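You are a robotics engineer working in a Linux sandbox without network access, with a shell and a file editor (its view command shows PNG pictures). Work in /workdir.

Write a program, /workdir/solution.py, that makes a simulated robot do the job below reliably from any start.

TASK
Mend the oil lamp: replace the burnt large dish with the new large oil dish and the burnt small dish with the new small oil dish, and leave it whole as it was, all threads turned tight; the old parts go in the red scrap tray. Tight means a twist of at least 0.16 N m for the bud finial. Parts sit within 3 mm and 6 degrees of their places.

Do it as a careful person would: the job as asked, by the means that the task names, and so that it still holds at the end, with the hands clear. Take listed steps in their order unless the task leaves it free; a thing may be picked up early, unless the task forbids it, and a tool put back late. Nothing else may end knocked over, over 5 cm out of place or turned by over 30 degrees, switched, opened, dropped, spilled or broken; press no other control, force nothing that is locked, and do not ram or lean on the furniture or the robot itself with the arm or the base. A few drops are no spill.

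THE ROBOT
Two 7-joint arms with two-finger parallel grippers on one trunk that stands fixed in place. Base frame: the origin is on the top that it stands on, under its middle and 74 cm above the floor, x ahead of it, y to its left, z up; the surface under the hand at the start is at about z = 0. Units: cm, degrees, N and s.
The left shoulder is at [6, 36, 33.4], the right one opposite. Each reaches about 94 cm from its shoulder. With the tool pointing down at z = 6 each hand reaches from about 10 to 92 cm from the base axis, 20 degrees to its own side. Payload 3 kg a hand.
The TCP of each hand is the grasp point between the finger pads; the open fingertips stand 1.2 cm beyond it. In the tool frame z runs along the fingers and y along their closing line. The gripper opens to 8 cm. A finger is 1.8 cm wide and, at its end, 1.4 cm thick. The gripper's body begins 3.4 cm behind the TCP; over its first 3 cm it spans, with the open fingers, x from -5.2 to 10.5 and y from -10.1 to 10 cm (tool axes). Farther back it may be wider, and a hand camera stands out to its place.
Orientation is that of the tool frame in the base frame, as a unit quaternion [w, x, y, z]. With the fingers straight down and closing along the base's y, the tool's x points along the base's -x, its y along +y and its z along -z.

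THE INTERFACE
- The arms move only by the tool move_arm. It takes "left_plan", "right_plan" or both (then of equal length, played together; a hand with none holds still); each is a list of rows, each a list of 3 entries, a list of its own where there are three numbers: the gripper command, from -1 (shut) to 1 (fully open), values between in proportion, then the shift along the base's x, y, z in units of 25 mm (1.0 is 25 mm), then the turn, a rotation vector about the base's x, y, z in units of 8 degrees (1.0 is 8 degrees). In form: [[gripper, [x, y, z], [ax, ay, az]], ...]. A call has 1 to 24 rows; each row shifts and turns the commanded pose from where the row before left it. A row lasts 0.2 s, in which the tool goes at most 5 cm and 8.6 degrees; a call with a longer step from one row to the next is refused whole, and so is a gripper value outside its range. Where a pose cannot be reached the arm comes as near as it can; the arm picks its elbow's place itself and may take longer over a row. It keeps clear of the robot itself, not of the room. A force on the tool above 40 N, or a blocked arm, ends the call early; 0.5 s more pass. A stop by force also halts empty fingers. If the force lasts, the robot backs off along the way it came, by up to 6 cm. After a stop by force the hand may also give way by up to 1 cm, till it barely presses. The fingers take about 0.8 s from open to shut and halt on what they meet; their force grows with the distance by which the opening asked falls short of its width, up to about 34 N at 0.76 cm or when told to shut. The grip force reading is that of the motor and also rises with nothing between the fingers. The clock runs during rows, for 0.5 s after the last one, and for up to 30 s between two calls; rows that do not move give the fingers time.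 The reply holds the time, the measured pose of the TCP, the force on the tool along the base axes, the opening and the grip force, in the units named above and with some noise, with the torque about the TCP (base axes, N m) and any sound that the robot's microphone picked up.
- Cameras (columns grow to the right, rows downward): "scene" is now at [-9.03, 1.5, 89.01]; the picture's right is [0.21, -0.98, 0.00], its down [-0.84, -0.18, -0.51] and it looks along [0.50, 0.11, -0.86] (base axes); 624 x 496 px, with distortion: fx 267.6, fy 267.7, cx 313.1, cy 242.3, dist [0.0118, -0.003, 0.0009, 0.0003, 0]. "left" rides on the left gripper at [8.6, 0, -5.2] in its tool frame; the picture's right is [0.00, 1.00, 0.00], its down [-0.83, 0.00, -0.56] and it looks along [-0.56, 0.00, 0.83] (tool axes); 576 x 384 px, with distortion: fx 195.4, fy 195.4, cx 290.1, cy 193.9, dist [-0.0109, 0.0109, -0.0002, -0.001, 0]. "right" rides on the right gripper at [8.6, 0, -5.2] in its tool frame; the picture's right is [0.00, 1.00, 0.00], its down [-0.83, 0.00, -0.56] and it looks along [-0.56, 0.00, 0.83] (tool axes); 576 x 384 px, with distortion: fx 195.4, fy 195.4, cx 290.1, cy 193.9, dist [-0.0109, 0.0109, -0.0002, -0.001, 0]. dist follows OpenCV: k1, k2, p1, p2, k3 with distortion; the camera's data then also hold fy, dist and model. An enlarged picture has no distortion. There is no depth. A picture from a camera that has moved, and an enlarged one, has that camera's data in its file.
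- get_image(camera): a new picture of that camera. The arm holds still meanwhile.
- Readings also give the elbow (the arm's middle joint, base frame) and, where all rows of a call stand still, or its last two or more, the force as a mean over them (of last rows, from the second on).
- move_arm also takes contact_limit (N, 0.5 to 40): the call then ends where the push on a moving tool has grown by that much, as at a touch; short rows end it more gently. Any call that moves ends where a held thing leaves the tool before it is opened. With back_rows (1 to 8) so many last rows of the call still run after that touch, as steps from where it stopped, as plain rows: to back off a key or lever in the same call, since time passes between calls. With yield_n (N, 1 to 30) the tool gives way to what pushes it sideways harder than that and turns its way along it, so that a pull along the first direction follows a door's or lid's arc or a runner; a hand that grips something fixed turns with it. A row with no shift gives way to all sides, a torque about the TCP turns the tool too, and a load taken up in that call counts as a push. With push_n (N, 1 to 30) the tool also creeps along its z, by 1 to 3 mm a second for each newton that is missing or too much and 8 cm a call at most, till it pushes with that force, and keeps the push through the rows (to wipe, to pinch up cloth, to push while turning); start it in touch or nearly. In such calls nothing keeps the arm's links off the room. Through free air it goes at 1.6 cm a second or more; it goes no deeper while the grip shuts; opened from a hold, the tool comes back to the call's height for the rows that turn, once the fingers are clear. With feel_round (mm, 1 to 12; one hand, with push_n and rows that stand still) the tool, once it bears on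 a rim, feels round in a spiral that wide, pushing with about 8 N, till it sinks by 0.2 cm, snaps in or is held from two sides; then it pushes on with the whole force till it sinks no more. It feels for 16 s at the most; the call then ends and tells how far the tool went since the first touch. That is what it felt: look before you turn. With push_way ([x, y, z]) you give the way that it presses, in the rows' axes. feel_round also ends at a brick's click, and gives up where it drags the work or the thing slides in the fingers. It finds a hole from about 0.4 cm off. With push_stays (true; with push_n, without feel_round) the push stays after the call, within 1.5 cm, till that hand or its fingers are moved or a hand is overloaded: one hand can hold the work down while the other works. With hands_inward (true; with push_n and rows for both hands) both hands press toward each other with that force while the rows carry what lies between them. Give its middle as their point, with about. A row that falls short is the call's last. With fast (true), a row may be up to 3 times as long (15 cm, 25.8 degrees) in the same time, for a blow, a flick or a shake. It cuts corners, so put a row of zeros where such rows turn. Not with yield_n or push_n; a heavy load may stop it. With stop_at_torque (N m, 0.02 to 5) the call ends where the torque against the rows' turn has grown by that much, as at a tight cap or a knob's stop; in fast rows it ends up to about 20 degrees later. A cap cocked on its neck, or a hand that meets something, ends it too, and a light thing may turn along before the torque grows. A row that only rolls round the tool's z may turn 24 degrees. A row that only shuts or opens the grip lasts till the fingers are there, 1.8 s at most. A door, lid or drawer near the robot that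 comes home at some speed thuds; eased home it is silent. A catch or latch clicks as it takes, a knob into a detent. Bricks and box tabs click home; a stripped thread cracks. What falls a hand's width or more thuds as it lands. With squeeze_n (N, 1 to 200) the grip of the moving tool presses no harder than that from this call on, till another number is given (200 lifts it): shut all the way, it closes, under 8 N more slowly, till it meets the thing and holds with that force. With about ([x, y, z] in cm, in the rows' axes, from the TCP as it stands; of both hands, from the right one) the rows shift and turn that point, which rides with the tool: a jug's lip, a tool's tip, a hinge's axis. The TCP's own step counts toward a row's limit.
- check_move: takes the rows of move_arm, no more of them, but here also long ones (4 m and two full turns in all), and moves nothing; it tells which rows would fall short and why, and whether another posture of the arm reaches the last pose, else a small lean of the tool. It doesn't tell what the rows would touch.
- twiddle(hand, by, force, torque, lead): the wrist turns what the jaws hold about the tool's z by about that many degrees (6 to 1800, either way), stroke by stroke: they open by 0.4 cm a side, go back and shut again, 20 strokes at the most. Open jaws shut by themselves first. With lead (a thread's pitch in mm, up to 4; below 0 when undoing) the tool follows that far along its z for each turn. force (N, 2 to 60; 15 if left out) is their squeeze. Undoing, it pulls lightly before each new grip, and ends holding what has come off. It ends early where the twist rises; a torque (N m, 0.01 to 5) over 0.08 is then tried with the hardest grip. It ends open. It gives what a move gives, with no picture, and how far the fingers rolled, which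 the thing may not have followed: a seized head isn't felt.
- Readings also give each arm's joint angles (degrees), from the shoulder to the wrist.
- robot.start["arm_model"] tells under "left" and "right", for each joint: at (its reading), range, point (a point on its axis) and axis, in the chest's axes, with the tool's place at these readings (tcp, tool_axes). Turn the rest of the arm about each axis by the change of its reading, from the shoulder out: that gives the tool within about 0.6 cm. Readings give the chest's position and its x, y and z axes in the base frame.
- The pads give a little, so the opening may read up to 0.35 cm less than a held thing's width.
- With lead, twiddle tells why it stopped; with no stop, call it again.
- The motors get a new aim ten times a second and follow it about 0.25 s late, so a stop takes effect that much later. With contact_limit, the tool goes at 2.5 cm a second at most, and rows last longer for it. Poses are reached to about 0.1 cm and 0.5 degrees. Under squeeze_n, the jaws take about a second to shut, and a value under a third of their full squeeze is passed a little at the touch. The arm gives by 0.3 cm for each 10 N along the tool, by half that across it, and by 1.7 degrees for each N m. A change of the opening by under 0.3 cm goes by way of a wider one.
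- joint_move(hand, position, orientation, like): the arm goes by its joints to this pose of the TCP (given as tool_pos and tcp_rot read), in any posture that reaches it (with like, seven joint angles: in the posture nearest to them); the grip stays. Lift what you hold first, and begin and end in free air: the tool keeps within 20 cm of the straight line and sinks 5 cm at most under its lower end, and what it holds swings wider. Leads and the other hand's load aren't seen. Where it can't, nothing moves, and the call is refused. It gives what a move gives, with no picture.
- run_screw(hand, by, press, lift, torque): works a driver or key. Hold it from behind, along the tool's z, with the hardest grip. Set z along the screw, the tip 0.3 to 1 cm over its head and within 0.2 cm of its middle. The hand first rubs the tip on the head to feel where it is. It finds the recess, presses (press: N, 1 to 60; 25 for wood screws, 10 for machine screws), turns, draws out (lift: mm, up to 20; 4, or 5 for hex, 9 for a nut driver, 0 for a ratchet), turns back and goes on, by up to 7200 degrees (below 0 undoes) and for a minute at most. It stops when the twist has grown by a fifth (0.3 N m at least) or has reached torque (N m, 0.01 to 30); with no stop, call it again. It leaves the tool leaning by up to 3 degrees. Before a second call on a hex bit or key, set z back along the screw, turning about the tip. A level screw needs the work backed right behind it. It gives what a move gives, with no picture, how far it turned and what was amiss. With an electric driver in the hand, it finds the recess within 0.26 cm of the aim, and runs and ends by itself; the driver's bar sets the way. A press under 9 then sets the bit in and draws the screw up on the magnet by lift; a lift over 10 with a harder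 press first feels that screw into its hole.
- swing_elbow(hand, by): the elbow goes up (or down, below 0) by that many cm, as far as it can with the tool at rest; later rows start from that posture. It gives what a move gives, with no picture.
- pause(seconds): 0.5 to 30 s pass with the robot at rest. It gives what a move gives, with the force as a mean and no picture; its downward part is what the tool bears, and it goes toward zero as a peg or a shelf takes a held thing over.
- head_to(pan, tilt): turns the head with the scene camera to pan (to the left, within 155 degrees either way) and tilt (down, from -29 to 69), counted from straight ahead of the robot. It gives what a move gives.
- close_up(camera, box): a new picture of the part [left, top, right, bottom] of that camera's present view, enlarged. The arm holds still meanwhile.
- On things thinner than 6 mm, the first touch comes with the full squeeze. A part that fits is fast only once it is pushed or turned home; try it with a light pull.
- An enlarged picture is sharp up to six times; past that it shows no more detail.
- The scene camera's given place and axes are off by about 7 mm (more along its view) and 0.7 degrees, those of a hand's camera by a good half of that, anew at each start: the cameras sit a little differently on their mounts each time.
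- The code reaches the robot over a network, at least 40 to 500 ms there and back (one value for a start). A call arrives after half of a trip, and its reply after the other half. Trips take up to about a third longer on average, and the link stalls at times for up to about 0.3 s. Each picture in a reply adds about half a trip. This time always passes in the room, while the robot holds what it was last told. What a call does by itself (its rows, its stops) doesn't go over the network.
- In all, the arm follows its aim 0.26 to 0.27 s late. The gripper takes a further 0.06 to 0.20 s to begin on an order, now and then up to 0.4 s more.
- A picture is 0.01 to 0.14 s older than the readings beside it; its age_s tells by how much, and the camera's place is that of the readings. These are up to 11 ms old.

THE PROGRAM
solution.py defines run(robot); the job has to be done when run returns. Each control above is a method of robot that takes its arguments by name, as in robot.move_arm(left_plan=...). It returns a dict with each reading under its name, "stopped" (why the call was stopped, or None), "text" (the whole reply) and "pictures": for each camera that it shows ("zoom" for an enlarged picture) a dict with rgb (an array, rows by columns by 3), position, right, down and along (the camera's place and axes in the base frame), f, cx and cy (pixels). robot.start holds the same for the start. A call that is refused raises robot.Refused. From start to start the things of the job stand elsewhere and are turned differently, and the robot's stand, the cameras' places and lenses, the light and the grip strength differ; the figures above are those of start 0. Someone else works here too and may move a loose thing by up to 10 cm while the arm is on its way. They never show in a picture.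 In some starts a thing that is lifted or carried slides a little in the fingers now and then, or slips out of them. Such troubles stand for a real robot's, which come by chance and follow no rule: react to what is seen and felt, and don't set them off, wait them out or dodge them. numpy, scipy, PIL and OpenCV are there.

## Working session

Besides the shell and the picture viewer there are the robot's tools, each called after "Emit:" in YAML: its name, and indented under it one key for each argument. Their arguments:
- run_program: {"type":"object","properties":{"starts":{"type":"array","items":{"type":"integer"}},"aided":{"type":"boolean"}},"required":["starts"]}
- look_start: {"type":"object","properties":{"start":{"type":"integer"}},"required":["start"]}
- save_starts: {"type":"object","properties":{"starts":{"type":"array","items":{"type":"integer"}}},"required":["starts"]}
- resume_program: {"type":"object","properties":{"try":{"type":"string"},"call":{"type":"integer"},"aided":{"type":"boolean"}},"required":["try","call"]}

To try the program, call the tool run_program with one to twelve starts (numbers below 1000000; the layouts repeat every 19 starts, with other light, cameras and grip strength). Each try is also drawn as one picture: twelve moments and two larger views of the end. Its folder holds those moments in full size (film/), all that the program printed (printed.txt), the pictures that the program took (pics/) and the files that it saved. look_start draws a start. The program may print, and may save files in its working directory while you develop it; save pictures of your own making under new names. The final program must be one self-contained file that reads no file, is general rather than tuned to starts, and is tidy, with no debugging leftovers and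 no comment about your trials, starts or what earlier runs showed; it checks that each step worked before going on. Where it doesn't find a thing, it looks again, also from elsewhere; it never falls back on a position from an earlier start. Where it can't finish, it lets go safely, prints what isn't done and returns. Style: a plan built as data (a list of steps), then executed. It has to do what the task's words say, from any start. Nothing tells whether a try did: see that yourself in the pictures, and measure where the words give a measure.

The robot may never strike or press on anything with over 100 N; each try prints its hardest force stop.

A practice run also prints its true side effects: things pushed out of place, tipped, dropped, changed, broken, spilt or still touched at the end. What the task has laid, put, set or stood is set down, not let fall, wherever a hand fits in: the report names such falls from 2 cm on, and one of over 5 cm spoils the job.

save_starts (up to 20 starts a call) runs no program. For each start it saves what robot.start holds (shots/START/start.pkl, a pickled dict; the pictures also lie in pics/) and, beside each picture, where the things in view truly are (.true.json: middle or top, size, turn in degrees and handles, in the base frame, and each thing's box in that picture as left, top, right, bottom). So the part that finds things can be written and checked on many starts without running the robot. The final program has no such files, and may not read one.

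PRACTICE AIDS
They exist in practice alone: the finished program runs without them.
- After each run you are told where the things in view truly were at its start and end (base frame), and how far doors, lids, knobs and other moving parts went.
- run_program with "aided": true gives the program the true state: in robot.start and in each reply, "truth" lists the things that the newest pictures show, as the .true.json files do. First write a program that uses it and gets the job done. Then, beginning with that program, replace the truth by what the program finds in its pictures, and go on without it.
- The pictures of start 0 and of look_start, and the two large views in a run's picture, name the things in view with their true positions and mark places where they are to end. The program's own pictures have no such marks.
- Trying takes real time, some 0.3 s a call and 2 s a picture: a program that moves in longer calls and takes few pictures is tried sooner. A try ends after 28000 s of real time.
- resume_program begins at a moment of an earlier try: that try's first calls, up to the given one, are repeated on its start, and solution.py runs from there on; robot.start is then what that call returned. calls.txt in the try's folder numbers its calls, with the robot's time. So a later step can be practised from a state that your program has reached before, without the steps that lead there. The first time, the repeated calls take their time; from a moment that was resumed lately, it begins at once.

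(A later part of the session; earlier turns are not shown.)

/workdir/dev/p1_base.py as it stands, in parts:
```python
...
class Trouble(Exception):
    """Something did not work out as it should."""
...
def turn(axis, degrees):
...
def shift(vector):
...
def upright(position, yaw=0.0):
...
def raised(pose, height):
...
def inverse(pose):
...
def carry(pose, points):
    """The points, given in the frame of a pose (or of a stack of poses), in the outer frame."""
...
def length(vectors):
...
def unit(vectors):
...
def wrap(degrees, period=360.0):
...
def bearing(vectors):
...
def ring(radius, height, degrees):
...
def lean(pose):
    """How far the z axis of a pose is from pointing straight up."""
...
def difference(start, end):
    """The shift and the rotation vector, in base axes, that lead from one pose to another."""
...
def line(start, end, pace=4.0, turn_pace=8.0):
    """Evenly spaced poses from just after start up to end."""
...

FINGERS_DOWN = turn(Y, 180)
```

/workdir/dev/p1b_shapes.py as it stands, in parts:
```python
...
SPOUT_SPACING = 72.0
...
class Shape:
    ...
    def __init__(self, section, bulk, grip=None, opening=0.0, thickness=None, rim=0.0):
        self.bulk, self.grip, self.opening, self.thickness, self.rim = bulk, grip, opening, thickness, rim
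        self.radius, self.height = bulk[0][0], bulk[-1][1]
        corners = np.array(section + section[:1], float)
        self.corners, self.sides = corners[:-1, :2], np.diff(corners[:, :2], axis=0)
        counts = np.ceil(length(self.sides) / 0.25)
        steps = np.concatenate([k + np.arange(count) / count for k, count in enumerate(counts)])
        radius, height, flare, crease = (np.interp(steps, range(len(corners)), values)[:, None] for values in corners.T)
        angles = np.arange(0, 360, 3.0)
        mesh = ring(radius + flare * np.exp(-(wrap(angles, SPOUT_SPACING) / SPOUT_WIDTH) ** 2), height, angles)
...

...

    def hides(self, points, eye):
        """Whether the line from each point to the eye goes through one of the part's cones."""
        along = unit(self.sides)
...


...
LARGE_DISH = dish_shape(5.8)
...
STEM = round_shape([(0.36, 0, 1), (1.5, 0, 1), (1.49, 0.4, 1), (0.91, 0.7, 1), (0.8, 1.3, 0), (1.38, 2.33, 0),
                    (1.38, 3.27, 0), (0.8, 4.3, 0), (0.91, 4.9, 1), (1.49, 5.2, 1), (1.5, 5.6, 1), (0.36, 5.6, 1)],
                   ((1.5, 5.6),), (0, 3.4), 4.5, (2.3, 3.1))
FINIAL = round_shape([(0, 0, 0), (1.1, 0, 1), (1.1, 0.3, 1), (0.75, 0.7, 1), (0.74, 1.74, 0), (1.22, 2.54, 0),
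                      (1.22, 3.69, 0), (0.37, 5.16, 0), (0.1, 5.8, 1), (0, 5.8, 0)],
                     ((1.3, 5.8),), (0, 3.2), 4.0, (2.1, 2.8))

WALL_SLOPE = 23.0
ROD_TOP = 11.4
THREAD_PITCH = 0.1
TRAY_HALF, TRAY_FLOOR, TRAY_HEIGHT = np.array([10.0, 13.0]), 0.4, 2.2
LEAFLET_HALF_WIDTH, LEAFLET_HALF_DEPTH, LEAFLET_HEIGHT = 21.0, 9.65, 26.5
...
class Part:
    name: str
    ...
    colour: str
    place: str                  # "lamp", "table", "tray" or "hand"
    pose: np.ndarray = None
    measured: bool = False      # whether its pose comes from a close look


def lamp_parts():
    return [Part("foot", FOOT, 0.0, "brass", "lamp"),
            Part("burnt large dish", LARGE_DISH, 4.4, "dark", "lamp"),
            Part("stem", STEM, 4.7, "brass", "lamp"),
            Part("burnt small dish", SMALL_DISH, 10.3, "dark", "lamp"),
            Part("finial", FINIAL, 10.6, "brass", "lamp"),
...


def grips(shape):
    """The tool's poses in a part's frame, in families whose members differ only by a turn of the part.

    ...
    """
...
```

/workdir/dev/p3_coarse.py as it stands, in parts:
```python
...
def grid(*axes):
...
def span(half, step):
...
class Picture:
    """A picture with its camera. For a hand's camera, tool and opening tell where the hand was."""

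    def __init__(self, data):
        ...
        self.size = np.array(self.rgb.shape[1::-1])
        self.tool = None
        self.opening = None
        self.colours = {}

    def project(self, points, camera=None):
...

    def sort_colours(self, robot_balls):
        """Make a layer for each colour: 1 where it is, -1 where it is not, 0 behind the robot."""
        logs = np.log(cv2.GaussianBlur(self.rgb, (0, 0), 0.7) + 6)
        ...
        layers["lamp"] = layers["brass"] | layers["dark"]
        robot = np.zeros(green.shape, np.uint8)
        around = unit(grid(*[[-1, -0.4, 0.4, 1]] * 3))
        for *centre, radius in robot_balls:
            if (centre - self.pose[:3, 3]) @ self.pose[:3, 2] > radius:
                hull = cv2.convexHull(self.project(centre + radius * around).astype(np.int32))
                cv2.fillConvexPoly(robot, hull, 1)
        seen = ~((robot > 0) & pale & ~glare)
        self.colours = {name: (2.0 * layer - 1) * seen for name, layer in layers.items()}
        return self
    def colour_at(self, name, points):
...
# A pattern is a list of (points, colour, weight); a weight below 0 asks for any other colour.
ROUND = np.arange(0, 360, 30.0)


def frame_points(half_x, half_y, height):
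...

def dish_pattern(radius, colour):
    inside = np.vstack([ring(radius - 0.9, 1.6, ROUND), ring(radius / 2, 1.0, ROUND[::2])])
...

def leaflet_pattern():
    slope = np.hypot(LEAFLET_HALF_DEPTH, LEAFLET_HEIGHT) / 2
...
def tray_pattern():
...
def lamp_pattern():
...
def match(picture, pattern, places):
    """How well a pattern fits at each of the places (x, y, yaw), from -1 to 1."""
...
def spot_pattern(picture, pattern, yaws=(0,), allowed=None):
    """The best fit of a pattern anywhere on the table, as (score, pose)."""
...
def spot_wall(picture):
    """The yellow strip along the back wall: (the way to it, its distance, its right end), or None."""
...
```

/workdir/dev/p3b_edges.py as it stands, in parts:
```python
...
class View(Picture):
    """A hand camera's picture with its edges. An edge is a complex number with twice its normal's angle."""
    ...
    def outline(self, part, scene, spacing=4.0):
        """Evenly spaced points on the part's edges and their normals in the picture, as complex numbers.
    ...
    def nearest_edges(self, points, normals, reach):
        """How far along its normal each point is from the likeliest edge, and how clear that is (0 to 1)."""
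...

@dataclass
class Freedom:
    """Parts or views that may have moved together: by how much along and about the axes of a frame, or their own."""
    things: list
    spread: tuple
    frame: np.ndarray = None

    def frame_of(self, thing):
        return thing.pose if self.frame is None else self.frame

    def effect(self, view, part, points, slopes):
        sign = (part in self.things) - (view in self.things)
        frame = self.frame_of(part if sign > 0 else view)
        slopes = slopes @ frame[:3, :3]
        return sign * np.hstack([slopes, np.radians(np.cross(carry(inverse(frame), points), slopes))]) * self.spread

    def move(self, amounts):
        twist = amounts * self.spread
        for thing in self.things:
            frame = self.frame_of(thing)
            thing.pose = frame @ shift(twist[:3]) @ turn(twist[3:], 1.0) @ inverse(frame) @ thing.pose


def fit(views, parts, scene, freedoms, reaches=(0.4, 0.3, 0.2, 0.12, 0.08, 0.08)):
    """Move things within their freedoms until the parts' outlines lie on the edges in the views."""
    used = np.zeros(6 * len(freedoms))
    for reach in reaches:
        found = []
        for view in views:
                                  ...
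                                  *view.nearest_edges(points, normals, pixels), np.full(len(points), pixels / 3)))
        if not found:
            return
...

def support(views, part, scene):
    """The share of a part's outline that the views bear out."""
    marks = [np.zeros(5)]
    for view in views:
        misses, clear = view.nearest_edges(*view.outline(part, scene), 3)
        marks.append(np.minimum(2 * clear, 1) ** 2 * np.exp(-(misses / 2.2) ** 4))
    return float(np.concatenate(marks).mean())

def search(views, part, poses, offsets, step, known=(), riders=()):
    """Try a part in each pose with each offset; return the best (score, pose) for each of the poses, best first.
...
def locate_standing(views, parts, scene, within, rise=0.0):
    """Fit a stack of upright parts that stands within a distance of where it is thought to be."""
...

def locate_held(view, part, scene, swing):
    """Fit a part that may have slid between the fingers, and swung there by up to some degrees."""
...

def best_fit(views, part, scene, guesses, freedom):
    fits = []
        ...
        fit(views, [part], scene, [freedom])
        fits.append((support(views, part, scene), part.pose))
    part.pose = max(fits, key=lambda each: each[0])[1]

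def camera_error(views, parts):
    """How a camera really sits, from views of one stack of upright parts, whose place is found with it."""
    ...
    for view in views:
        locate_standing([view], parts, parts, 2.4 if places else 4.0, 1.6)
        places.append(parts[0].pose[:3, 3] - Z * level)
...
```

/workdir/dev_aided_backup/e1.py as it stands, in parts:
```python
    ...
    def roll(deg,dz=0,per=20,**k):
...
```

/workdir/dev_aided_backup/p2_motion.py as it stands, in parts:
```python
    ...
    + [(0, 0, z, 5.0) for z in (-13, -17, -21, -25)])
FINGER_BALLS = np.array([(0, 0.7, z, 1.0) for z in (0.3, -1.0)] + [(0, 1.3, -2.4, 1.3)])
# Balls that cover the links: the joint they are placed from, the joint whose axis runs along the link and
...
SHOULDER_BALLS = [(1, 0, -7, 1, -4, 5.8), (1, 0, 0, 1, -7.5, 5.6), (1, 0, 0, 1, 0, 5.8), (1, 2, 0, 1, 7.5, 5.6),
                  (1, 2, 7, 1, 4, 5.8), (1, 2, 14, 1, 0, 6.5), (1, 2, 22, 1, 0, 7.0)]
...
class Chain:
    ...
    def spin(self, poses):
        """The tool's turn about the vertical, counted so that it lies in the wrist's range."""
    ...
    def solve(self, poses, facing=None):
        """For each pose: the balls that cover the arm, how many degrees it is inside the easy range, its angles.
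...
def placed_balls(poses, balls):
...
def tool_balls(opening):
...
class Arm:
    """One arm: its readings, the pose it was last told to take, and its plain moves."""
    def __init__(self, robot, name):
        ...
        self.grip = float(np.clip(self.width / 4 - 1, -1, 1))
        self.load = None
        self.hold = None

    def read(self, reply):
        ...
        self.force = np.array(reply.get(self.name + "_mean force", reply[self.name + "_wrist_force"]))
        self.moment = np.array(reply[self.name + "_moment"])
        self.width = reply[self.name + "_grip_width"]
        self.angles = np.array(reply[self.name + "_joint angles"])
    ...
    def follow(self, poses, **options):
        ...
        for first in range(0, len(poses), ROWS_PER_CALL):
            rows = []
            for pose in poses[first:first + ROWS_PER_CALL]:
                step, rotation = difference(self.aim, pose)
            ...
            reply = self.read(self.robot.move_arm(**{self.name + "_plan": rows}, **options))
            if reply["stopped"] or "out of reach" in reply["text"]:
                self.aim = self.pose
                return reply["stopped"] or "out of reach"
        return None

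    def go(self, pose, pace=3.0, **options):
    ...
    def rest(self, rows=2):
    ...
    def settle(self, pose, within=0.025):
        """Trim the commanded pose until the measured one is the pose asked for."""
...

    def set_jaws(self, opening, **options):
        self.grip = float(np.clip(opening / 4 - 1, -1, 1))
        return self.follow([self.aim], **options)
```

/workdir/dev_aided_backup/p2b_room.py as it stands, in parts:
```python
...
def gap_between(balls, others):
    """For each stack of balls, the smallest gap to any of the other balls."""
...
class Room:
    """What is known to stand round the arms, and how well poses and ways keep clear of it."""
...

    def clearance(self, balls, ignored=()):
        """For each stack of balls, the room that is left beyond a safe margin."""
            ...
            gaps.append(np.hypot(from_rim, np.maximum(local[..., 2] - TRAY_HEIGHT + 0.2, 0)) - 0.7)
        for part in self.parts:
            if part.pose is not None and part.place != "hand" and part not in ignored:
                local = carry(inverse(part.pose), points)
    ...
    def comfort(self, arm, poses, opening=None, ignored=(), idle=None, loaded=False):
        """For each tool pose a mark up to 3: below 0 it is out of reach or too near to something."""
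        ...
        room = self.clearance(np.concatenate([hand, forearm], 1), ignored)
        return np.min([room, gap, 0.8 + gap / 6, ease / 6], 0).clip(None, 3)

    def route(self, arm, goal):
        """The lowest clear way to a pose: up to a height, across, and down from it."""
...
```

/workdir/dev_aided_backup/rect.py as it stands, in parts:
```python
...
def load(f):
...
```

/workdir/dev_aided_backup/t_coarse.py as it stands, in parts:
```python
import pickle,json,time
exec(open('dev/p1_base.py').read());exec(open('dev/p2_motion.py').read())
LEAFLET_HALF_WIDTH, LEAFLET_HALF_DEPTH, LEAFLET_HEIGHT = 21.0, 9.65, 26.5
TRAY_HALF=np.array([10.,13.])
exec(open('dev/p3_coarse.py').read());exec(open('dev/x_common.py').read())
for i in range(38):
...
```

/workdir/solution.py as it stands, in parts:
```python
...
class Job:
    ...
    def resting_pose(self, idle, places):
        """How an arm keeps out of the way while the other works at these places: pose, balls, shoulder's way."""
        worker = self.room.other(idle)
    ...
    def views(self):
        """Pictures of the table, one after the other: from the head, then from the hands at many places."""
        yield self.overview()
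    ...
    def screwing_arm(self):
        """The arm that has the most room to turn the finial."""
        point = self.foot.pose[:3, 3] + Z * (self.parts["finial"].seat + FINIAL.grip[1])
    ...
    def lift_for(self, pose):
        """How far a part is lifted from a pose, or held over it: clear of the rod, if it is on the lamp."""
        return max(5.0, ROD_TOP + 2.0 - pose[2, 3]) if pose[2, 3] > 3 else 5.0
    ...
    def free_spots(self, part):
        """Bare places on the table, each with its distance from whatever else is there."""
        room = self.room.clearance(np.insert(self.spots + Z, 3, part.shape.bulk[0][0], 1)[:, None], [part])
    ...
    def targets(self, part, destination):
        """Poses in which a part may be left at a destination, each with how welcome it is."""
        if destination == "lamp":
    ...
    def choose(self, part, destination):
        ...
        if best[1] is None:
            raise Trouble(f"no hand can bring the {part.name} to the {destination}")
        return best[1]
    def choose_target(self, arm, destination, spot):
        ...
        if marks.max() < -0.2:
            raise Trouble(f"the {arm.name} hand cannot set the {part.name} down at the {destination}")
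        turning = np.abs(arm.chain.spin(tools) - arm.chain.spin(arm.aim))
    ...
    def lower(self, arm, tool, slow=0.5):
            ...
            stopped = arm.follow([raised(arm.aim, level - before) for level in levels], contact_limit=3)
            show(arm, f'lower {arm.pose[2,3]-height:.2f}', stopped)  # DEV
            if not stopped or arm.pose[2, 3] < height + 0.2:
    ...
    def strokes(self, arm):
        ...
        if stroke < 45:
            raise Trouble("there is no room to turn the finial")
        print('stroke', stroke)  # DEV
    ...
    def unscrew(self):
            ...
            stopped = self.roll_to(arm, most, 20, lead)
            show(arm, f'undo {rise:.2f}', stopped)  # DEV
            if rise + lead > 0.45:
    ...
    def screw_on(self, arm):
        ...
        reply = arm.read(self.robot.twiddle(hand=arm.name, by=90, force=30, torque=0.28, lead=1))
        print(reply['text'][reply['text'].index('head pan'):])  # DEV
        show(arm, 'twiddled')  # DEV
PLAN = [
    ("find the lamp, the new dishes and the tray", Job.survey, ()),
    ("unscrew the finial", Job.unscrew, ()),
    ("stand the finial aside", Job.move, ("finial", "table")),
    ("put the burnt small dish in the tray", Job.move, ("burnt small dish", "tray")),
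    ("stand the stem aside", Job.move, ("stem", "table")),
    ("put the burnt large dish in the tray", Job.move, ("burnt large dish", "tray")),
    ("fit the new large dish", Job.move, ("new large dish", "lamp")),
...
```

```bash
cd /workdir; for r in 12 2; do sed -n '/== fit the new large/,$p' runs/016_start$r/log.txt | grep -E "^(==|lower|do |twid)" | sed -E 's/\[ *-?[0-9]+ +-?[0-9]+ +-?[0-9]+ .*$//; s/ +/ /g; s/^(lower [-0-9.]+|do [0-9.]+) \[[^]]*\]/\1/' | cut -c1-110; done; sed -n '/== unscrew/,/== stand/p' runs/016_start2/log.txt | grep -E "^(undo|pull)" | sed -E 's/\[ *-?[0-9]+ +-?[0-9]+ +-?[0-9]+ .*$//; s/ +/ /g; s/err.*F/F/' | cut -c1-90; cat dev/mock.py | head -74
```

```text
== fit the new large dish 8.1 214.2
lower 0.01 err [0. 0. 0.] [0. 0. 0.] F [ 0.1 -0.9 0.2] M [-0.01 -0.07 -0.02] w 0.39 
== fit the stem 8.1 249.9
lower 3.72 err [0. 0. 0.] [0. 0. 0.] F [ 0.5 0.6 -1.1] M [ 0. -0.02 0.02] w 2.59 
lower 3.68 err [0. 0. 0.] [0. 0. 0.] F [ 1.6 0.6 -2. ] M [ 0.03 -0.04 -0.02] w 2.59 
== fit the new large dish 3.7 214.1
lower 6.65 err [0. 0. 0.] [0. 0. 0.] F [ 0.3 -0.9 -2.2] M [-0.06 -0.12 0.04] w 0.36 
lower 6.34 err [0. 0. 0.] [0. 0. 0.] F [-0.6 -2. -1.7] M [-0.08 -0.1 0.05] w 0.36 
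lower -0.02 err [0. 0. 0.] [0. 0. 0.] F [ 0. -0.5 -1.2] M [-0.06 -0.04 0. ] w 0.36 
== fit the stem 282.7 225.0
lower 5.21 err [0. 0. 0.] [0. 0. 0.] F [-0.8 -0.5 -2.5] M [0.03 0.04 0. ] w 2.56 
lower 4.90 err [0. 0. 0.] [0. 0. 0.] F [-0.3 -0.2 -3.3] M [-0.02 -0.02 0. ] w 2.56 
lower 2.84 err [0. 0. 0.] [0. 0. 0.] F [-1.4 -2.3 -1.1] M [-0.05 0.06 0.02] w 2.56 
lower 2.21 err [0. 0. 0.] [0. 0. 0.] F [ 1. -0.2 -2.2] M [0. 0. 0.02] w 2.56 
lower 1.32 err [0. 0. 0.] [0. 0. 0.] F [ 1.2 0.1 -1.9] M [ 0.01 -0.02 0.02] w 2.56 
lower 0.09 err [0. 0. 0.] [0. 0. 0.] F [ 0.9 0.4 -2.2] M [0.03 0.02 0. ] w 2.56 
== fit the new small dish 287.2 333.6
lower 0.53 err [0. 0. 0.] [0. 0. 0.] F [-0.9 -1.3 -2.1] M [-0.07 -0.03 0. ] w 0.36 
lower 0.06 err [0. 0. 0.] [0. 0. 0.] F [-0.2 -0.5 -0.8] M [-0.06 0. 0.01] w 0.36 
== screw the finial on tight 368.4 338.0
lower 0.12 err [0. 0. 0.] [0. 0. 0.] F [-2.1 -5.1 -1.8] M [ 0.06 -0.04 0.03] w 2.43 
do 0.62 err [-0.02 -0.01 0.01] [0.1 0. 0.1] F [ 3.2 -4.8 -5.9] M [ 0.08 -0.01 0. ] w 2.43 
do 0.61 err [-0.09 0.05 0. ] [-0.4 0.4 -0.5] F [-5.5 0.8 5. ] M [-0.04 0.02 -0.04] w 2.43 
do 0.54 err [-0.05 0.02 0.01] [0.4 0.2 0.1] F [-3.8 -7.8 8.5] M [ 0.23 -0.14 0.01] w 2.44 
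do 0.46 err [ 0.04 -0.05 -0.02] [ 0. -0.1 -0.7] F [-3.6 -0.2 8.1] M [ 0. 0.05 -0.02] w 2.45 
do 0.39 err [ 0.07 -0.08 -0.02] [0.2 0. 0.1] F [-1.1 -2.7 2. ] M [0.04 0.02 0.03] w 2.42 
do 0.31 err [ 0.05 -0.05 -0. ] [-0.2 -0.1 -1. ] F [-3.2 -1.8 6.2] M [ 0.01 0.07 -0.01] w 2.44 
do 0.24 err [0. 0.01 0.09] [ 0. -0.3 -0.3] F [-2.9 -2. 5.8] M [-0.01 0.04 -0.02] w 2.46 
do 0.16 err [0. 0.03 0.01] [ 0.2 -0. -1. ] F [-7.2 0.5 8.3] M [ 0.15 -0.09 -0.02] w 2.46 
do 0.09 err [0. 0. 0.] [0. 0. 0.] F [-0.5 -1.2 0.5] M [ 0.02 -0.06 0.02] w 2.42 
twiddled [ 40.66 -15.06 13.81] err [ 0.03 0.01 -0.03] [ 0.2 -0.2 42. ] F [-0.19 -0.19 0.07] M [ 0. -0.04 -0.01
undo 0.00 [ 40.59 -15.12 13.93] F [ 4.2 -2.2 -0.6] M [0.01 0.01 0.01] w 2.44 
undo 0.07 [ 40.64 -15.08 13.93] F [ 4.9 3.1 -4.5] M [ 0.21 0. -0.02] w 2.42 
undo 0.15 [ 40.63 -15.1 14.03] F [ 4.2 -0.4 -3.5] M [-0.03 0.09 0.01] w 2.43 
undo 0.22 [ 40.6 -15.1 14.16] F [ 1.7 -3.8 0.9] M [0.01 0.02 0.03] w 2.42 
undo 0.30 [ 40.55 -15.15 14.18] F [-2.8 1.7 0.8] M [ 0.04 -0.03 0.03] w 2.43 
undo 0.38 [ 40.55 -15.15 14.28] F [-1.9 1. -1.5] M [ 0.06 -0.05 0.01] w 2.42 
undo 0.45 [ 40.61 -15.1 14.31] F [-0.6 -1. -0.2] M [-0.02 0. 0. ] w 2.44 
pull [ 40.61 -15.1 14.31] F [-0.7 -0.2 -0.6] M [0. 0. 0.01] w 2.44 
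undo 0.53 [ 40.56 -15.14 14.43] F [ 1.4 -0.3 -3.1] M [-0.04 -0.02 0.02] w 2.43 
pull [ 40.56 -15.14 14.43] F [-1.3 -1.2 -0.9] M [ 0.01 -0.03 0.04] w 2.43 
undo 0.60 [ 40.6 -15.16 14.4 ] F [-0.2 -0.5 -0.1] M [-0.02 0.01 0.01] w 2.44 
pull [ 40.57 -15.18 15.05] F [-0.5 0.1 -1.3] M [ 0.02 -0.03 0.01] w 2.44 
import sys,pickle,json,time,io,contextlib,traceback
sys.path.insert(0,'.')
import solution as S
from solution import *
class Mock:
    def __init__(s,i):
        s.start=pickle.load(open(f'shots/{i}/start.pkl','rb'));s.mock={}
        for c in ('scene','left','right'):
            for t in json.load(open(f'shots/{i}/pics/000_{c}.true.json'))['things']: s.mock[t['name']]=t
        if 'lamp stem' not in s.mock:
            f=s.mock['oil lamp foot'];s.mock['lamp stem']=dict(name='lamp stem',centre=[*f['centre'][:2],7.5],yaw=0,foot_top_z=[4.7,10.3])
        s.state=dict(s.start);s.t=0;s.job=None
    def get_image(s,camera): return {'pictures':{camera:s.start['pictures'][camera]}}
    def close_up(s,camera,box): return {}
def angles(ch,pose):
    import scipy.optimize as o
    hd=bearing(pose[:3,3]-20*pose[:3,2]-ch.shoulder)
    q=np.array([ch.sense*hd,10,0,125,0,50,ch.sense*(hd-ch.spin(pose))])
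    def f(x):
        d,w=difference(ch.forward(x[None])[2][0],pose);return np.r_[d,w/3,x[2]]
    return o.least_squares(f,q,xtol=1e-4).x
def run_one(i):
    R=Mock(i);J=Job(R);low=[9]
    def follow(arm,poses,**o):
        for a,b in zip([arm.aim]+poses,poses):
            d,w=difference(a,b);assert length(d)<=5 and length(w)<24
        if len(poses)>3 and 'contact_limit' not in o: low[0]=min(low[0],arm.chain.solve(np.array(poses))[1].min())
        R.t+=.2*len(poses)+.7*np.ceil(len(poses)/24);arm.aim=arm.pose=poses[-1];arm.angles=angles(arm.chain,arm.pose)
        arm.width=(arm.grip+1)*4
        if arm.grip==-1: arm.width=R.cur.shape.thickness
    def face(arm,way): arm.angles=arm.chain.solve(arm.aim[None],way)[2][0]
    S.Arm.face=face
    S.Arm.follow=follow;S.show=lambda *a:None
    def lower(s,arm,tool,slow=0): arm.go(tool,.3);return 0
    S.Job.lower=lower
    S.Job.screw_on=lambda s,a:None
    b0=J.robot_balls();J.robot_balls=lambda:b0
    if i%19==0:
        o=S.spot_pattern
        S.spot_pattern=lambda p,pat,y=(0,),a=None:(1,hub(R.mock['large oil dish'])) if abs(pat[0][0][0,0]-LARGE_DISH.rim+.9)<.01 and pat[0][1]=='brass' else o(p,pat,y,a)
    out=f'{i}:'
    for title,act,args in PLAN:
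        R.cur=J.parts[args[0] if args else 'finial'];buf=io.StringIO()
        try:
            with contextlib.redirect_stdout(buf): act(J,*args)
        except Trouble as e: out+=' '+buf.getvalue()+f' FAIL {title}: {e}';break
        if title.startswith('find'):
            for p in J.room.parts[-2:]: p.pose=hub(R.mock[NAMES[p.name]])
        L=[];[L.append(l) for l in buf.getvalue().split('\n') if l and l not in L]
        out+=' | '+','.join(l.replace(R.cur.name+' ','').replace(' None','').replace('right','R').replace('left','L') for l in L)
        if args[1:]==('table',): out+=str(R.cur.pose[:2,3].round())
    if i%19==0: S.spot_pattern=o
    print(out,f'T={R.t:.0f} ease {low[0]:.0f}')
from why import why
_route=Room.route
def route(room,arm,goal):
    w=_route(room,arm,goal)
    if w is None:
        print('ROUTE',arm.name,arm.aim[:3,3],arm.chain.spin(arm.aim),goal[:3,3],arm.chain.spin(goal),'other',room.other(arm).aim[:3,3])
        print([min(why(room,arm,travel(arm.chain,arm.aim,goal,h,r),loaded=arm.load is not None),key=lambda x:x[1]) for h in (13,26,45) for r in (None,39)],why(room,arm,[arm.aim,goal]))
    return w
Room.route=route
_sr=Job.spin_range
def sr(s,arm,point,opening,ignored,idle=None):
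    r=_sr(s,arm,point,opening,ignored,idle)
    if 0:
        middle = bearing(point - arm.chain.shoulder) - arm.chain.sense * arm.chain.limits[6].mean()
        print('SPIN',arm.name,point,idle is None,s.room.other(arm).aim[:3,3],why(s.room,arm,[upright(point,middle+x)@FINGERS_DOWN for x in span(140,140)],opening,ignored,idle))
    return r
Job.spin_range=sr
VERB=len(sys.argv)>1
if __name__=='__main__':
    for i in (map(int,sys.argv[1:]) if sys.argv[1:] else range(19)):
        run_one(i)
```

```bash
cd /workdir; python3 - <<'E'
s=open('dev/p1b_shapes.py').read()
s=s.replace('(0, 3.4), 4.5, (2.3, 3.1))','(0, 3.7), 4.2, (2.3, 3.1))').replace('(0, 3.2), 4.0, (2.1, 2.8))','(0, 3.2), 3.6, (2.1, 2.8))')
s=s.replace('''    def hides(self''','''    def distance(self, points):
        flat = np.stack([length(points[..., :2]), points[..., 2]], -1)[..., None, :] - self.corners
        shares = np.clip((flat * self.sides).sum(-1) / (self.sides ** 2).sum(-1), 0, 1)
        return length(flat - shares[..., None] * self.sides).min(-1)

    def hides(self''')
s=s.replace('''    place: str                  # "lamp", "table", "tray" or "hand"
    pose: np.ndarray = None
    measured: bool = False      # whether its pose comes from a close look
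''','''    place: str                  # upright on the "lamp", "table" or "tray"; else "hand", "loose" or "lost"
    pose: np.ndarray = None
    measured: bool = False      # whether its pose comes from a close look

    def middle(self):
        return self.pose[:3, 3] + self.pose[:3, 2] * self.shape.height / 2

    def hulls(self, margin=0.0):
        return [carry(self.pose, np.vstack([ring(radius + margin, z, ROUND) for z in (0, height)]))
                for radius, height in self.shape.bulk]
''')
a=s.index('def grips(')
s=s[:a]+'''@dataclass
class Grip:
    """A way to hold a part. The tool's poses in the part's frame differ only by a turn of the part."""
    poses: np.ndarray
    opening: float
    thickness: tuple


def grips(shape, unusual=False):
    """A dish is pinched by its wall between two spouts, and a slim part is taken from above.

    The unusual grips come at a slant, or take a slim part from its side or by its ends.
    """
    radius, height = shape.grip
    jaws = shape.opening, shape.thickness
    if shape.rim:
        pinch = turn(Z, SPOUT_SPACING / 2) @ shift([radius, 0, height]) @ turn(Y, WALL_SLOPE)
        firsts = [(pinch @ shift(Z * abs(slant) / 100) @ turn(X, slant) @ turn(Z, side), jaws)
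                  for slant in ((-25, 25) if unusual else (0,)) for side in (90, -90)]
    elif unusual:
        middle = shift([0.45, 0, 2.95])
        firsts = [(middle @ turn(Y, slant) @ turn(Z, side), jaws) for slant in (34, 62, 90, 120) for side in (0, 180)]
        firsts += [(middle @ turn(Y, 90) @ turn(Z, side), (7.0, (5.1, 6.0))) for side in (90, -90)]
    else:
        firsts = [(shift(Z * height), jaws)]
    spins = np.array([turn(Z, spin) for spin in np.arange(0, 360, SPOUT_SPACING if shape.rim else 10)])
    return [Grip(spins @ first @ FINGERS_DOWN, *jaws) for first, jaws in firsts]
'''
open('dev/p1b_shapes.py','w').write(s)

s=open('dev/p1_base.py').read()
s=s.replace('FINGERS_DOWN = turn(Y, 180)\n','FINGERS_DOWN = turn(Y, 180)\nROUND = np.arange(0, 360, 30.0)\n')
open('dev/p1_base.py','w').write(s)

s=open('dev/p3_coarse.py').read()
s=s.replace('ROUND = np.arange(0, 360, 30.0)\n\n','')
s=s.replace('''"""A picture with its camera. For a hand's camera, tool and opening tell where the hand was."""''','''"""A picture with the lens and the pose of its camera."""''').replace('''        self.tool = None
        self.opening = None
''','')
a=s.index('        robot = np.zeros(green.shape');b=s.index('        self.colours = {name')
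s=s[:a]+'''        around = unit(grid(*[[-1, -0.4, 0.4, 1]] * 3))
        robot = self.covered_by([centre + radius * around for *centre, radius in robot_balls])
        seen = ~(robot & pale & ~glare) & ~self.covered_by([hull for part in known for hull in part.hulls(0.4)])
'''+s[b:]
s=s.replace('''    def sort_colours(self, robot_balls):
        """Make a layer for each colour: 1 where it is, -1 where it is not, 0 behind the robot."""''','''    def covered_by(self, hulls):
        layer = np.zeros(self.size[::-1], np.uint8)
        for points in hulls:
            if ((points - self.pose[:3, 3]) @ self.pose[:3, 2]).min() > 0:
                cv2.fillConvexPoly(layer, cv2.convexHull(self.project(points).astype(np.int32)), 1)
        return layer > 0

    def sort_colours(self, robot_balls, known=()):
        """Make a layer for each colour: 1 where it is, -1 where it is not, 0 behind the robot or known parts."""''')
s=s.replace('''def leaflet_pattern''','''def part_pattern(part):
    radius = part.shape.rim
    inside = np.vstack([ring(radius - 0.9, 1.6, ROUND), ring(radius / 2, 1.0, ROUND[::2])])
    return [(inside, part.colour, 0.55), (ring(max(radius, 3) + 1.4, 1.4, ROUND), part.colour, -0.3),
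            (ring(radius + 2.5, 0.0, ROUND), "paper", -0.15)]


def leaflet_pattern''')
a=s.index('def dish_pattern');b=s.index('def part_pattern');s=s[:a]+s[b:]
open('dev/p3_coarse.py','w').write(s)

s=open('dev/p2_motion.py').read()
s=s.replace("FINGER_BALLS = np.array([(0, 0.7, z, 1.0) for z in (0.3, -1.0)] + [(0, 1.3, -2.4, 1.3)])",
"FINGER_BALLS = np.array([(0, 0.7, 0.1, 1.0), (0, 0.7, -1.0, 1.0), (0, 1.3, -2.4, 1.3)]\n                        + [(x, y, 1.1, 0.1) for x in (-0.8, 0.8) for y in (0.1, 1.3)])")
s=s.replace('''        self.load = None
        self.hold = None
''','''        self.load = None        # the part in the hand
        self.hold = None        # its pose in the tool frame
        self.grasp = None       # the Grip that holds it
        self.shunned = []       # poses that did not work out
''').replace('self.grip','self.jaws')
s=s.replace('''        self.moment = np.array(reply[self.name + "_moment"])
''','''        self.moment = np.array(reply[self.name + "_moment"])  # DEV
''')
s=s.replace('''            if reply["stopped"] or "out of reach" in reply["text"]:
                self.aim = self.pose
                return reply["stopped"] or "out of reach"
        return None
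''','''            stopped = reply["stopped"] or "out of reach" * ("out of reach" in reply["text"])
            if self.load and ("left the tool" in stopped or self.width < self.grasp.thickness[0] / 2):
                raise Trouble(f"the {self.unload('lost').name} slipped out of the {self.name} hand")
            if stopped:
                self.aim = self.pose
                return stopped
        return None

    def unload(self, place):
        part, self.load = self.load, None
        part.pose, part.place = self.pose @ self.hold, place
        return part
''')
s=s.replace('''    def set_jaws(self, opening, **options):
        self.jaws = float(np.clip(opening / 4 - 1, -1, 1))
        return self.follow([self.aim], **options)''','''    def set_jaws(self, opening):
        self.opening = opening
        self.rest(1)''').replace('self.jaws = float(np.clip(self.width / 4 - 1, -1, 1))','self.opening = self.width')
s=s.replace('''            rows = []
''','''            rows, jaws = [], float(np.clip(self.opening / 4 - 1, -1, 1))
''').replace('[self.jaws, ','[jaws, ')
open('dev/p2_motion.py','w').write(s)

s=open('dev/p2b_room.py').read()
s=s.replace('''        for part in self.parts:
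            if part.pose is not None and part.place != "hand" and part not in ignored:''','''        for part in self.known():
            if part not in ignored:''')
s=s.replace('''    def clearance(''','''    def known(self):
        return [part for part in self.parts if part.pose is not None and part.place not in ("hand", "lost")]

    def clearance(''')
s=s.replace('''        return np.min([room, gap, 0.8 + gap / 6, ease / 6], 0).clip(None, 3)''','''        over_table = 6 * (hand[..., 2] - 1.15 * hand[..., 3]).min(1)
        shunned = [0.2 + np.maximum(length(poses[:, :3, 3] - pose[:3, 3]) - 2, 0)
                   + np.maximum(8 * np.abs(poses - pose)[:, :3, :3].max((1, 2)) - 2, 0) for pose in arm.shunned]
        return np.min([room, gap, 0.8 + gap / 6, ease / 6, over_table, *shunned], 0).clip(None, 3)''')
open('dev/p2b_room.py','w').write(s)

s=open('dev/p3b_edges.py').read()
a=s.index('def locate_held');b=s.index('def best_fit')
s=s[:a]+'''def locate_held(view, part, swing):
    """Fit a part that may have slid between the fingers, and swung there by up to some degrees."""
    tool = view.tool
    poses = [tool @ turn(Y, angle) @ inverse(tool) @ part.pose for angle in span(swing, 3)]
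    offsets = grid(span(1.2, 0.2), span(0.2, 0.2), span(1.2, 0.2)) @ tool[:3, :3].T
    best_fit([view], part, [part], search([view], part, poses, offsets, 0.2)[:3], slack_in_hand(part, tool))


def slack_in_hand(part, tool):
    return Freedom([part], (0.5, 0.1, 0.5, 3, 10, 3), tool)


def locate_loose(views, part, known, places):
    """Fit a part that lies any way up, with its lowest point at the height of one of the places."""
    shape, poses = part.shape, []
    for tilt in range(0, 181, 10):
        for way in np.linspace(0, 360, 1 + round(24 * np.sin(np.radians(tilt))), endpoint=False):
            pose = turn(Z, way) @ turn(Y, tilt) @ shift(-Z * shape.height / 2)
            poses.append(shift(places.mean(0) - Z * carry(pose, shape.edge_middles)[:, 2].min()) @ pose)
    guesses = []
    for _, pose in search(views, part, poses, places - places.mean(0), 0.6, known)[:12]:
        turns = [pose @ turn(Z, yaw) for yaw in (span(SPOUT_SPACING / 2, 6) if shape.rim else [0])]
        guesses += search(views, part, turns, grid(*[span(0.6, 0.3)] * 3), 0.3)[:1]
    best_fit(views, part, known + [part], guesses, Freedom([part], (1, 1, 1, 10, 10, 10)))
    fit(views, [part], known + [part], [Freedom([part], (1, 1, 1, 10, 10, 10))])


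'''+s[b:]
s=s.replace('''def camera_error(views, parts):''','def camera_error(views, parts, within):').replace('2.4 if places else 4.0','2.4 if places else within')
s=s.replace('''def support(views, part, scene):
    """The share of a part's outline that the views bear out."""
    marks = [np.zeros(5)]
    for view in views:
        misses, clear = view.nearest_edges(*view.outline(part, scene), 3)
        marks.append(np.minimum(2 * clear, 1) ** 2 * np.exp(-(misses / 2.2) ** 4))
''','''def support(views, parts, scene):
    """The share of the parts' outlines that the views bear out."""
    marks = [np.zeros(5)]
    for view in views:
        for part in parts:
            misses, clear = view.nearest_edges(*view.outline(part, scene), 3)
            marks.append(np.minimum(2 * clear, 1) ** 2 * np.exp(-(misses / 2.2) ** 4))
''').replace('support(views, part, scene), part.pose','support(views, [part], scene), part.pose')
open('dev/p3b_edges.py','w').write(s)
E
cat > dev/p4_eye.py <<'E'


BORNE_OUT = 0.55


class Eye:
    """The camera on one hand."""

    def __init__(self, robot, arm):
        self.robot, self.arm = robot, arm
        self.lens = Picture(robot.start["pictures"][arm.name])
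        self.mount = inverse(arm.pose) @ self.lens.pose
        self.error = np.eye(4)
        self.calibrated = False

    def view(self, reply, name):
        view = View(reply["pictures"][name], self.arm.pose, self.arm.width)
        view.pose = view.pose @ self.error
        dump(self, reply, name, view)  # DEV
        return view

    def wide(self):
        return self.view(self.robot.get_image(camera=self.arm.name), self.arm.name)

    def close(self, points):
        """An enlarged view that just holds the points."""
        size = self.lens.size
        pixels = self.lens.project(points, self.arm.pose @ self.mount @ self.error).clip(0, size)
        low, high = pixels.min(0), pixels.max(0)
        half = np.clip(((high - low) / size).max() * 1.05, 1 / 6, 1) * size / 2
        middle = np.clip((low + high) / 2, half, size - half)
        box = np.rint([*(middle - half), *(middle + half)]).astype(int).tolist()
        return self.view(self.robot.close_up(camera=self.arm.name, box=box), "zoom")

    def measure_standing(self, parts, scene):
        """Measure a stack of upright parts, looking farther round if need be; return the view, or None."""
        poses = [part.pose for part in parts]
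        for reaches in ([1.2 if parts[0].measured else 3.2], [12.0, 1.2]):
            for within in reaches:
                view = self.close(np.vstack([hull for part in parts for hull in part.hulls(0.8 * within)]))
                locate_standing([view], parts, scene, within)
                report(view, parts, scene)  # DEV
            if support([view], parts, scene) > BORNE_OUT:
                for part in parts:
                    part.measured = True
                return view
            for part, pose in zip(parts, poses):
                part.pose, part.measured = pose, False
        return None

    def measure_loose(self, part, scene):
        view = self.close(np.vstack(part.hulls(1.0)))
        fit([view], [part], scene, [Freedom([part], (0.1, 0.1, 0.02, 1, 1, 2), shift(part.middle()))])
        report(view, [part], scene)  # DEV
        return view if support([view], [part], scene) > BORNE_OUT else None

    def measure_load(self, finely=False):
        """See how the load sits in the hand; finely, with a closer look at the end that goes over the rod."""
        arm, part = self.arm, self.arm.load
        for swing in (12, 90):
            part.pose = arm.pose @ arm.hold
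            view = self.close(np.vstack(part.hulls(0.6 + swing / 30)))
            locate_held(view, part, swing)
            report(view, [part], [part])  # DEV
            if support([view], [part], [part]) > BORNE_OUT:
                break
        else:
            raise Trouble(f"cannot make out how the {part.name} sits in the {arm.name} hand")
        if finely:
            views = [view, self.close(carry(part.pose, ring(2.0, 0.5, ROUND)))]
            fit(views, [part], [part], [slack_in_hand(part, arm.pose)], (0.1, 0.06, 0.06))
            report(views[1], [part], [part])  # DEV
        arm.hold = inverse(arm.pose) @ part.pose
E
cat > dev/p5_job.py <<'E'


# ---------------------------------------------------------------- the job

ENOUGH = 0.15       # the least mark of a pose that is used


@dataclass
class Way:
    """How an arm can take a part: by which grip, with which of its poses, how well, and where the other arm is."""
    arm: Arm
    grip: Grip
    pose: np.ndarray
    mark: float
    idle: np.ndarray


class Job:
    def __init__(self, robot):
        self.robot = robot
        self.arms = [Arm(robot, "left"), Arm(robot, "right")]
        self.eyes = {arm: Eye(robot, arm) for arm in self.arms}
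        self.parts = {part.name: part for part in lamp_parts()}
        self.foot, self.finial = self.parts["foot"], self.parts["finial"]
        self.room = Room(self.arms, list(self.parts.values()))
        self.spouts = None              # the way that the old dishes' spouts pointed
        self.spots = None               # bare places on the table
        self.scene_error = np.zeros(3)

    def stack(self):
        return sorted((part for part in self.room.parts if part.place == "lamp"), key=lambda part: part.seat)

    # ------------------------------------------------------------ getting about

    def travel_to(self, arm, goal, insist=True):
        way = self.room.route(arm, goal)
        if way is None and insist:
            self.make_way_for(arm, [arm.aim[:3, 3], goal[:3, 3]])
            way = self.room.route(arm, goal)
        stopped = arm.follow(way + [goal]) if way else "no way is clear"
        if stopped:
            arm.shunned.append(goal)
            raise Trouble(f"the {arm.name} hand did not arrive: {stopped}")

    def resting_pose(self, idle, places):
        """How an arm keeps out of the way while the other works at these places: pose, balls, shoulder's way."""
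        worker = self.room.other(idle)
        shoulder, outward = idle.chain.shoulder * [1, 1, 0], -idle.chain.sense
        places = np.array([*places, (places[0] + worker.chain.shoulder + X * 40) / 2]) * [1, 1, 0]
        nearest = min(places - shoulder, key=length)
        facing = bearing(nearest) + outward * 20 if length(nearest) < 27 else None
        work = np.array([upright(place + Z * z) @ FINGERS_DOWN for place in places for z in (5, 14, 22)])
        links, ease, _ = worker.chain.solve(work)
        busy = np.vstack([links[ease > -90].reshape(-1, 4),
                          [(*place[:2], z, 5.0) for place in places for z in (26, 33, 40, 47)]])
        poses = np.array([upright(shoulder + ring(reach, z, outward * heading), outward * heading) @ FINGERS_DOWN
                          for reach, z in ((42, 36), (36, 36), (31, 42))
                          for heading in range(-30, 81, 10)])
        links, ease, _ = idle.chain.solve(poses, facing)
        usable = (ease > 0) & (self.room.comfort(idle, poses, idle=np.array([[0, 0, -99.0, 0]])) > 0.25)
        balls = np.concatenate([links, placed_balls(poses, tool_balls(idle.width))], 1)
        poses, balls = np.concatenate([[idle.aim], poses[usable]]), np.concatenate([[idle.balls()], balls[usable]])
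        marks = (np.minimum(gap_between(balls[:, len(SHOULDER_BALLS):], busy), 20)
                 - 0.04 * length(poses[:, :3, 3] - idle.aim[:3, 3]))
        marks[0] += 2 if idle.aim[2, 3] > 30 and facing is None else -99
        return poses[marks.argmax()], balls[marks.argmax()], facing

    def make_way_for(self, arm, places):
        idle = self.room.other(arm)
        pose, _, facing = self.resting_pose(idle, places)
        if not np.allclose(pose, idle.aim, atol=0.5):
            self.travel_to(idle, pose, False)
        if facing is not None:
            idle.face(facing)

    def withdraw(self):
        for arm in sorted(self.arms, key=lambda arm: arm.aim[2, 3] > 30):
            arm.opening = 4.0
            self.travel_to(arm, self.resting_pose(arm, [(x, 0, 0) for x in (25, 45, 65)])[0])

    # ------------------------------------------------------------ looking round

    def robot_balls(self):
        columns = [(*arm.chain.shoulder[:2], z, 8.0) for arm in self.arms for z in (4, 14, 24)]
        return np.vstack([arm.balls() for arm in self.arms] + [columns]) + [0, 0, 0, 2.5]

    def overviews(self, known=()):
        """Pictures of the table, one after the other: from the head, then from the hands at many places."""
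        self.withdraw()
        picture = Picture(self.robot.get_image(camera="scene")["pictures"]["scene"])
        picture.pose[:3, 3] -= self.scene_error
        yield picture.sort_colours(self.robot_balls(), known)
        for heading, facing in ((35, 180), (0, 180), (-35, 0), (-35, 180), (-65, 90), (10, 0)):
            for arm in self.arms:
                outward = -arm.chain.sense
                place = arm.chain.shoulder * [1, 1, 0] + ring(40, 36, outward * heading)
                pose = upright(place, outward * (heading - facing)) @ FINGERS_DOWN
                if self.room.comfort(arm, [pose])[0] > 0.25 and self.room.route(arm, pose):
                    self.travel_to(arm, pose)
                    yield self.eyes[arm].wide().sort_colours(self.robot_balls(), known)

    def on_open_table(self, points, margin=4.0):
        free = np.all([points @ way < distance - margin for way, distance in self.room.walls], 0)
        if self.room.leaflet is not None:
            x, y, _ = carry(inverse(self.room.leaflet), points).T
            free &= (x < -LEAFLET_HALF_DEPTH) | (np.abs(y) > LEAFLET_HALF_WIDTH)
        return free

    def note_walls(self, picture):
        found = spot_wall(picture)
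        if found:
            way, distance, end = found
            side = np.cross(way, Z)
            known = [arm.pose[:3, 3] @ side + 14 for arm in self.arms] + [far for _, far in self.room.walls[1:]]
            self.room.walls = [(way, distance), (side, max(end + 5, *known))]

    def note_places(self, found):
        self.room.leaflet, self.room.tray = found["leaflet"], found["tray"]
        for part in self.room.parts:
            if part.name in found:
                part.pose = found[part.name]
            elif "lamp" in found:
                part.pose = raised(found["lamp"], part.seat)

    def survey(self):
        """Find the walls, the leaflet, the tray, the lamp, the new dishes and bare places to put things."""
        room = self.room
        self.note_walls(Picture(self.robot.start["pictures"]["scene"]).sort_colours(self.robot_balls()))
        wanted = {"leaflet": (leaflet_pattern(), span(70, 5), 0.55), "tray": (tray_pattern(), range(0, 180, 10), 0.4),
                  "lamp": (lamp_pattern(), [0], 0.65)}
        wanted.update({part.name: (part_pattern(part), [0], 0.82) for part in room.parts if part.place == "table"})
        found, from_head, pictures = {}, [], []
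        for picture in self.overviews():
            if not pictures or not room.walls:
                self.note_walls(picture)
            for name, (pattern, yaws, enough) in wanted.items():
                if name not in found and room.walls:
                    allowed = None if name == "leaflet" else self.on_open_table
                    score, pose = spot_pattern(picture, pattern, yaws, allowed)
                    print('   spot', name, round(score, 2), pose[:2, 3])  # DEV
                    if score > enough:
                        found[name] = pose
                        from_head += [] if pictures else [name]
                room.leaflet = found.get("leaflet")
            pictures.append(picture)
            if len(found) == len(wanted):
                break
        else:
            raise Trouble("not found: " + ", ".join(sorted(set(wanted) - set(found))))
        self.note_places(found)
        self.calibrate(self.screwing_arm())
        self.spouts = bearing(self.parts["burnt large dish"].pose[:3, 0])
        error = (found.pop("lamp")[:3, 3] - self.foot.pose[:3, 3]) * ("lamp" in from_head)
        self.scene_error = error * (length(error) < 4)
        self.note_places({name: shift(-self.scene_error * (name in from_head)) @ pose for name, pose in found.items()})
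        spots = grid(np.arange(9, 66, 3), np.arange(-69, 61, 3), [0])
        around = spots[:, None] + np.vstack([ring(3, 0, ROUND), ring(8, 0, ROUND)])
        bare = np.any([picture.colour_at("wood", around) > 0 for picture in pictures], 0).mean(1) > 0.9
        self.spots = spots[bare & self.on_open_table(spots)]

    def viewpoints(self, arm, point):
        """The tool poses that the arm can take to look at a point."""
        sights = unit(grid([-0.45, 0, 0.45], [-0.3, 0.05], [1]))
        places = carry(self.eyes[arm].mount, np.vstack([20 * sights, 28 * sights]))
        poses = np.array([upright(point, spin) @ FINGERS_DOWN @ shift(-place) for spin in ROUND for place in places])
        idle = self.resting_pose(self.room.other(arm), [point])[1]
        return poses[self.room.comfort(arm, poses, idle=idle) > 0.9]

    def look_round(self, arm, points):
        """Four views of the points, from sides and distances that tell the most about them and the camera."""
        eye, point = self.eyes[arm], (points.min(0) + points.max(0)) / 2
        self.make_way_for(arm, [point])
        poses, chosen, knowledge = self.viewpoints(arm, point), [], np.eye(9) / 30
        if len(poses) < 4:
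            raise Trouble(f"the {arm.name} hand has no room to look round")
        axes, sights = (poses @ eye.mount)[:, :3, :3], point - (poses @ eye.mount)[:, :3, 3]
        swings = np.radians(np.cross(axes, sights[..., None], axis=1))
        terms = np.concatenate([np.broadcast_to(np.eye(3), axes.shape), axes, swings], 2)
        gains = np.swapaxes(terms, 1, 2) @ terms
        for _ in range(4):
            chosen.append(np.linalg.det(knowledge + gains).argmax())
            knowledge += gains[chosen[-1]]
        spins, views = arm.chain.spin(poses[chosen]), []
        for pose in poses[chosen][np.argsort(spins * (spins.mean() - arm.chain.spin(arm.aim)))]:
            self.travel_to(arm, pose)
            arm.rest(1)
            views.append(eye.close(points))
        return views

    def calibrate(self, arm):
        """Learn how a hand's camera really sits, by looking round the lamp or another standing part."""
        stacks = [self.stack()] + [[part] for part in self.room.known() if part.place in ("table", "tray")]
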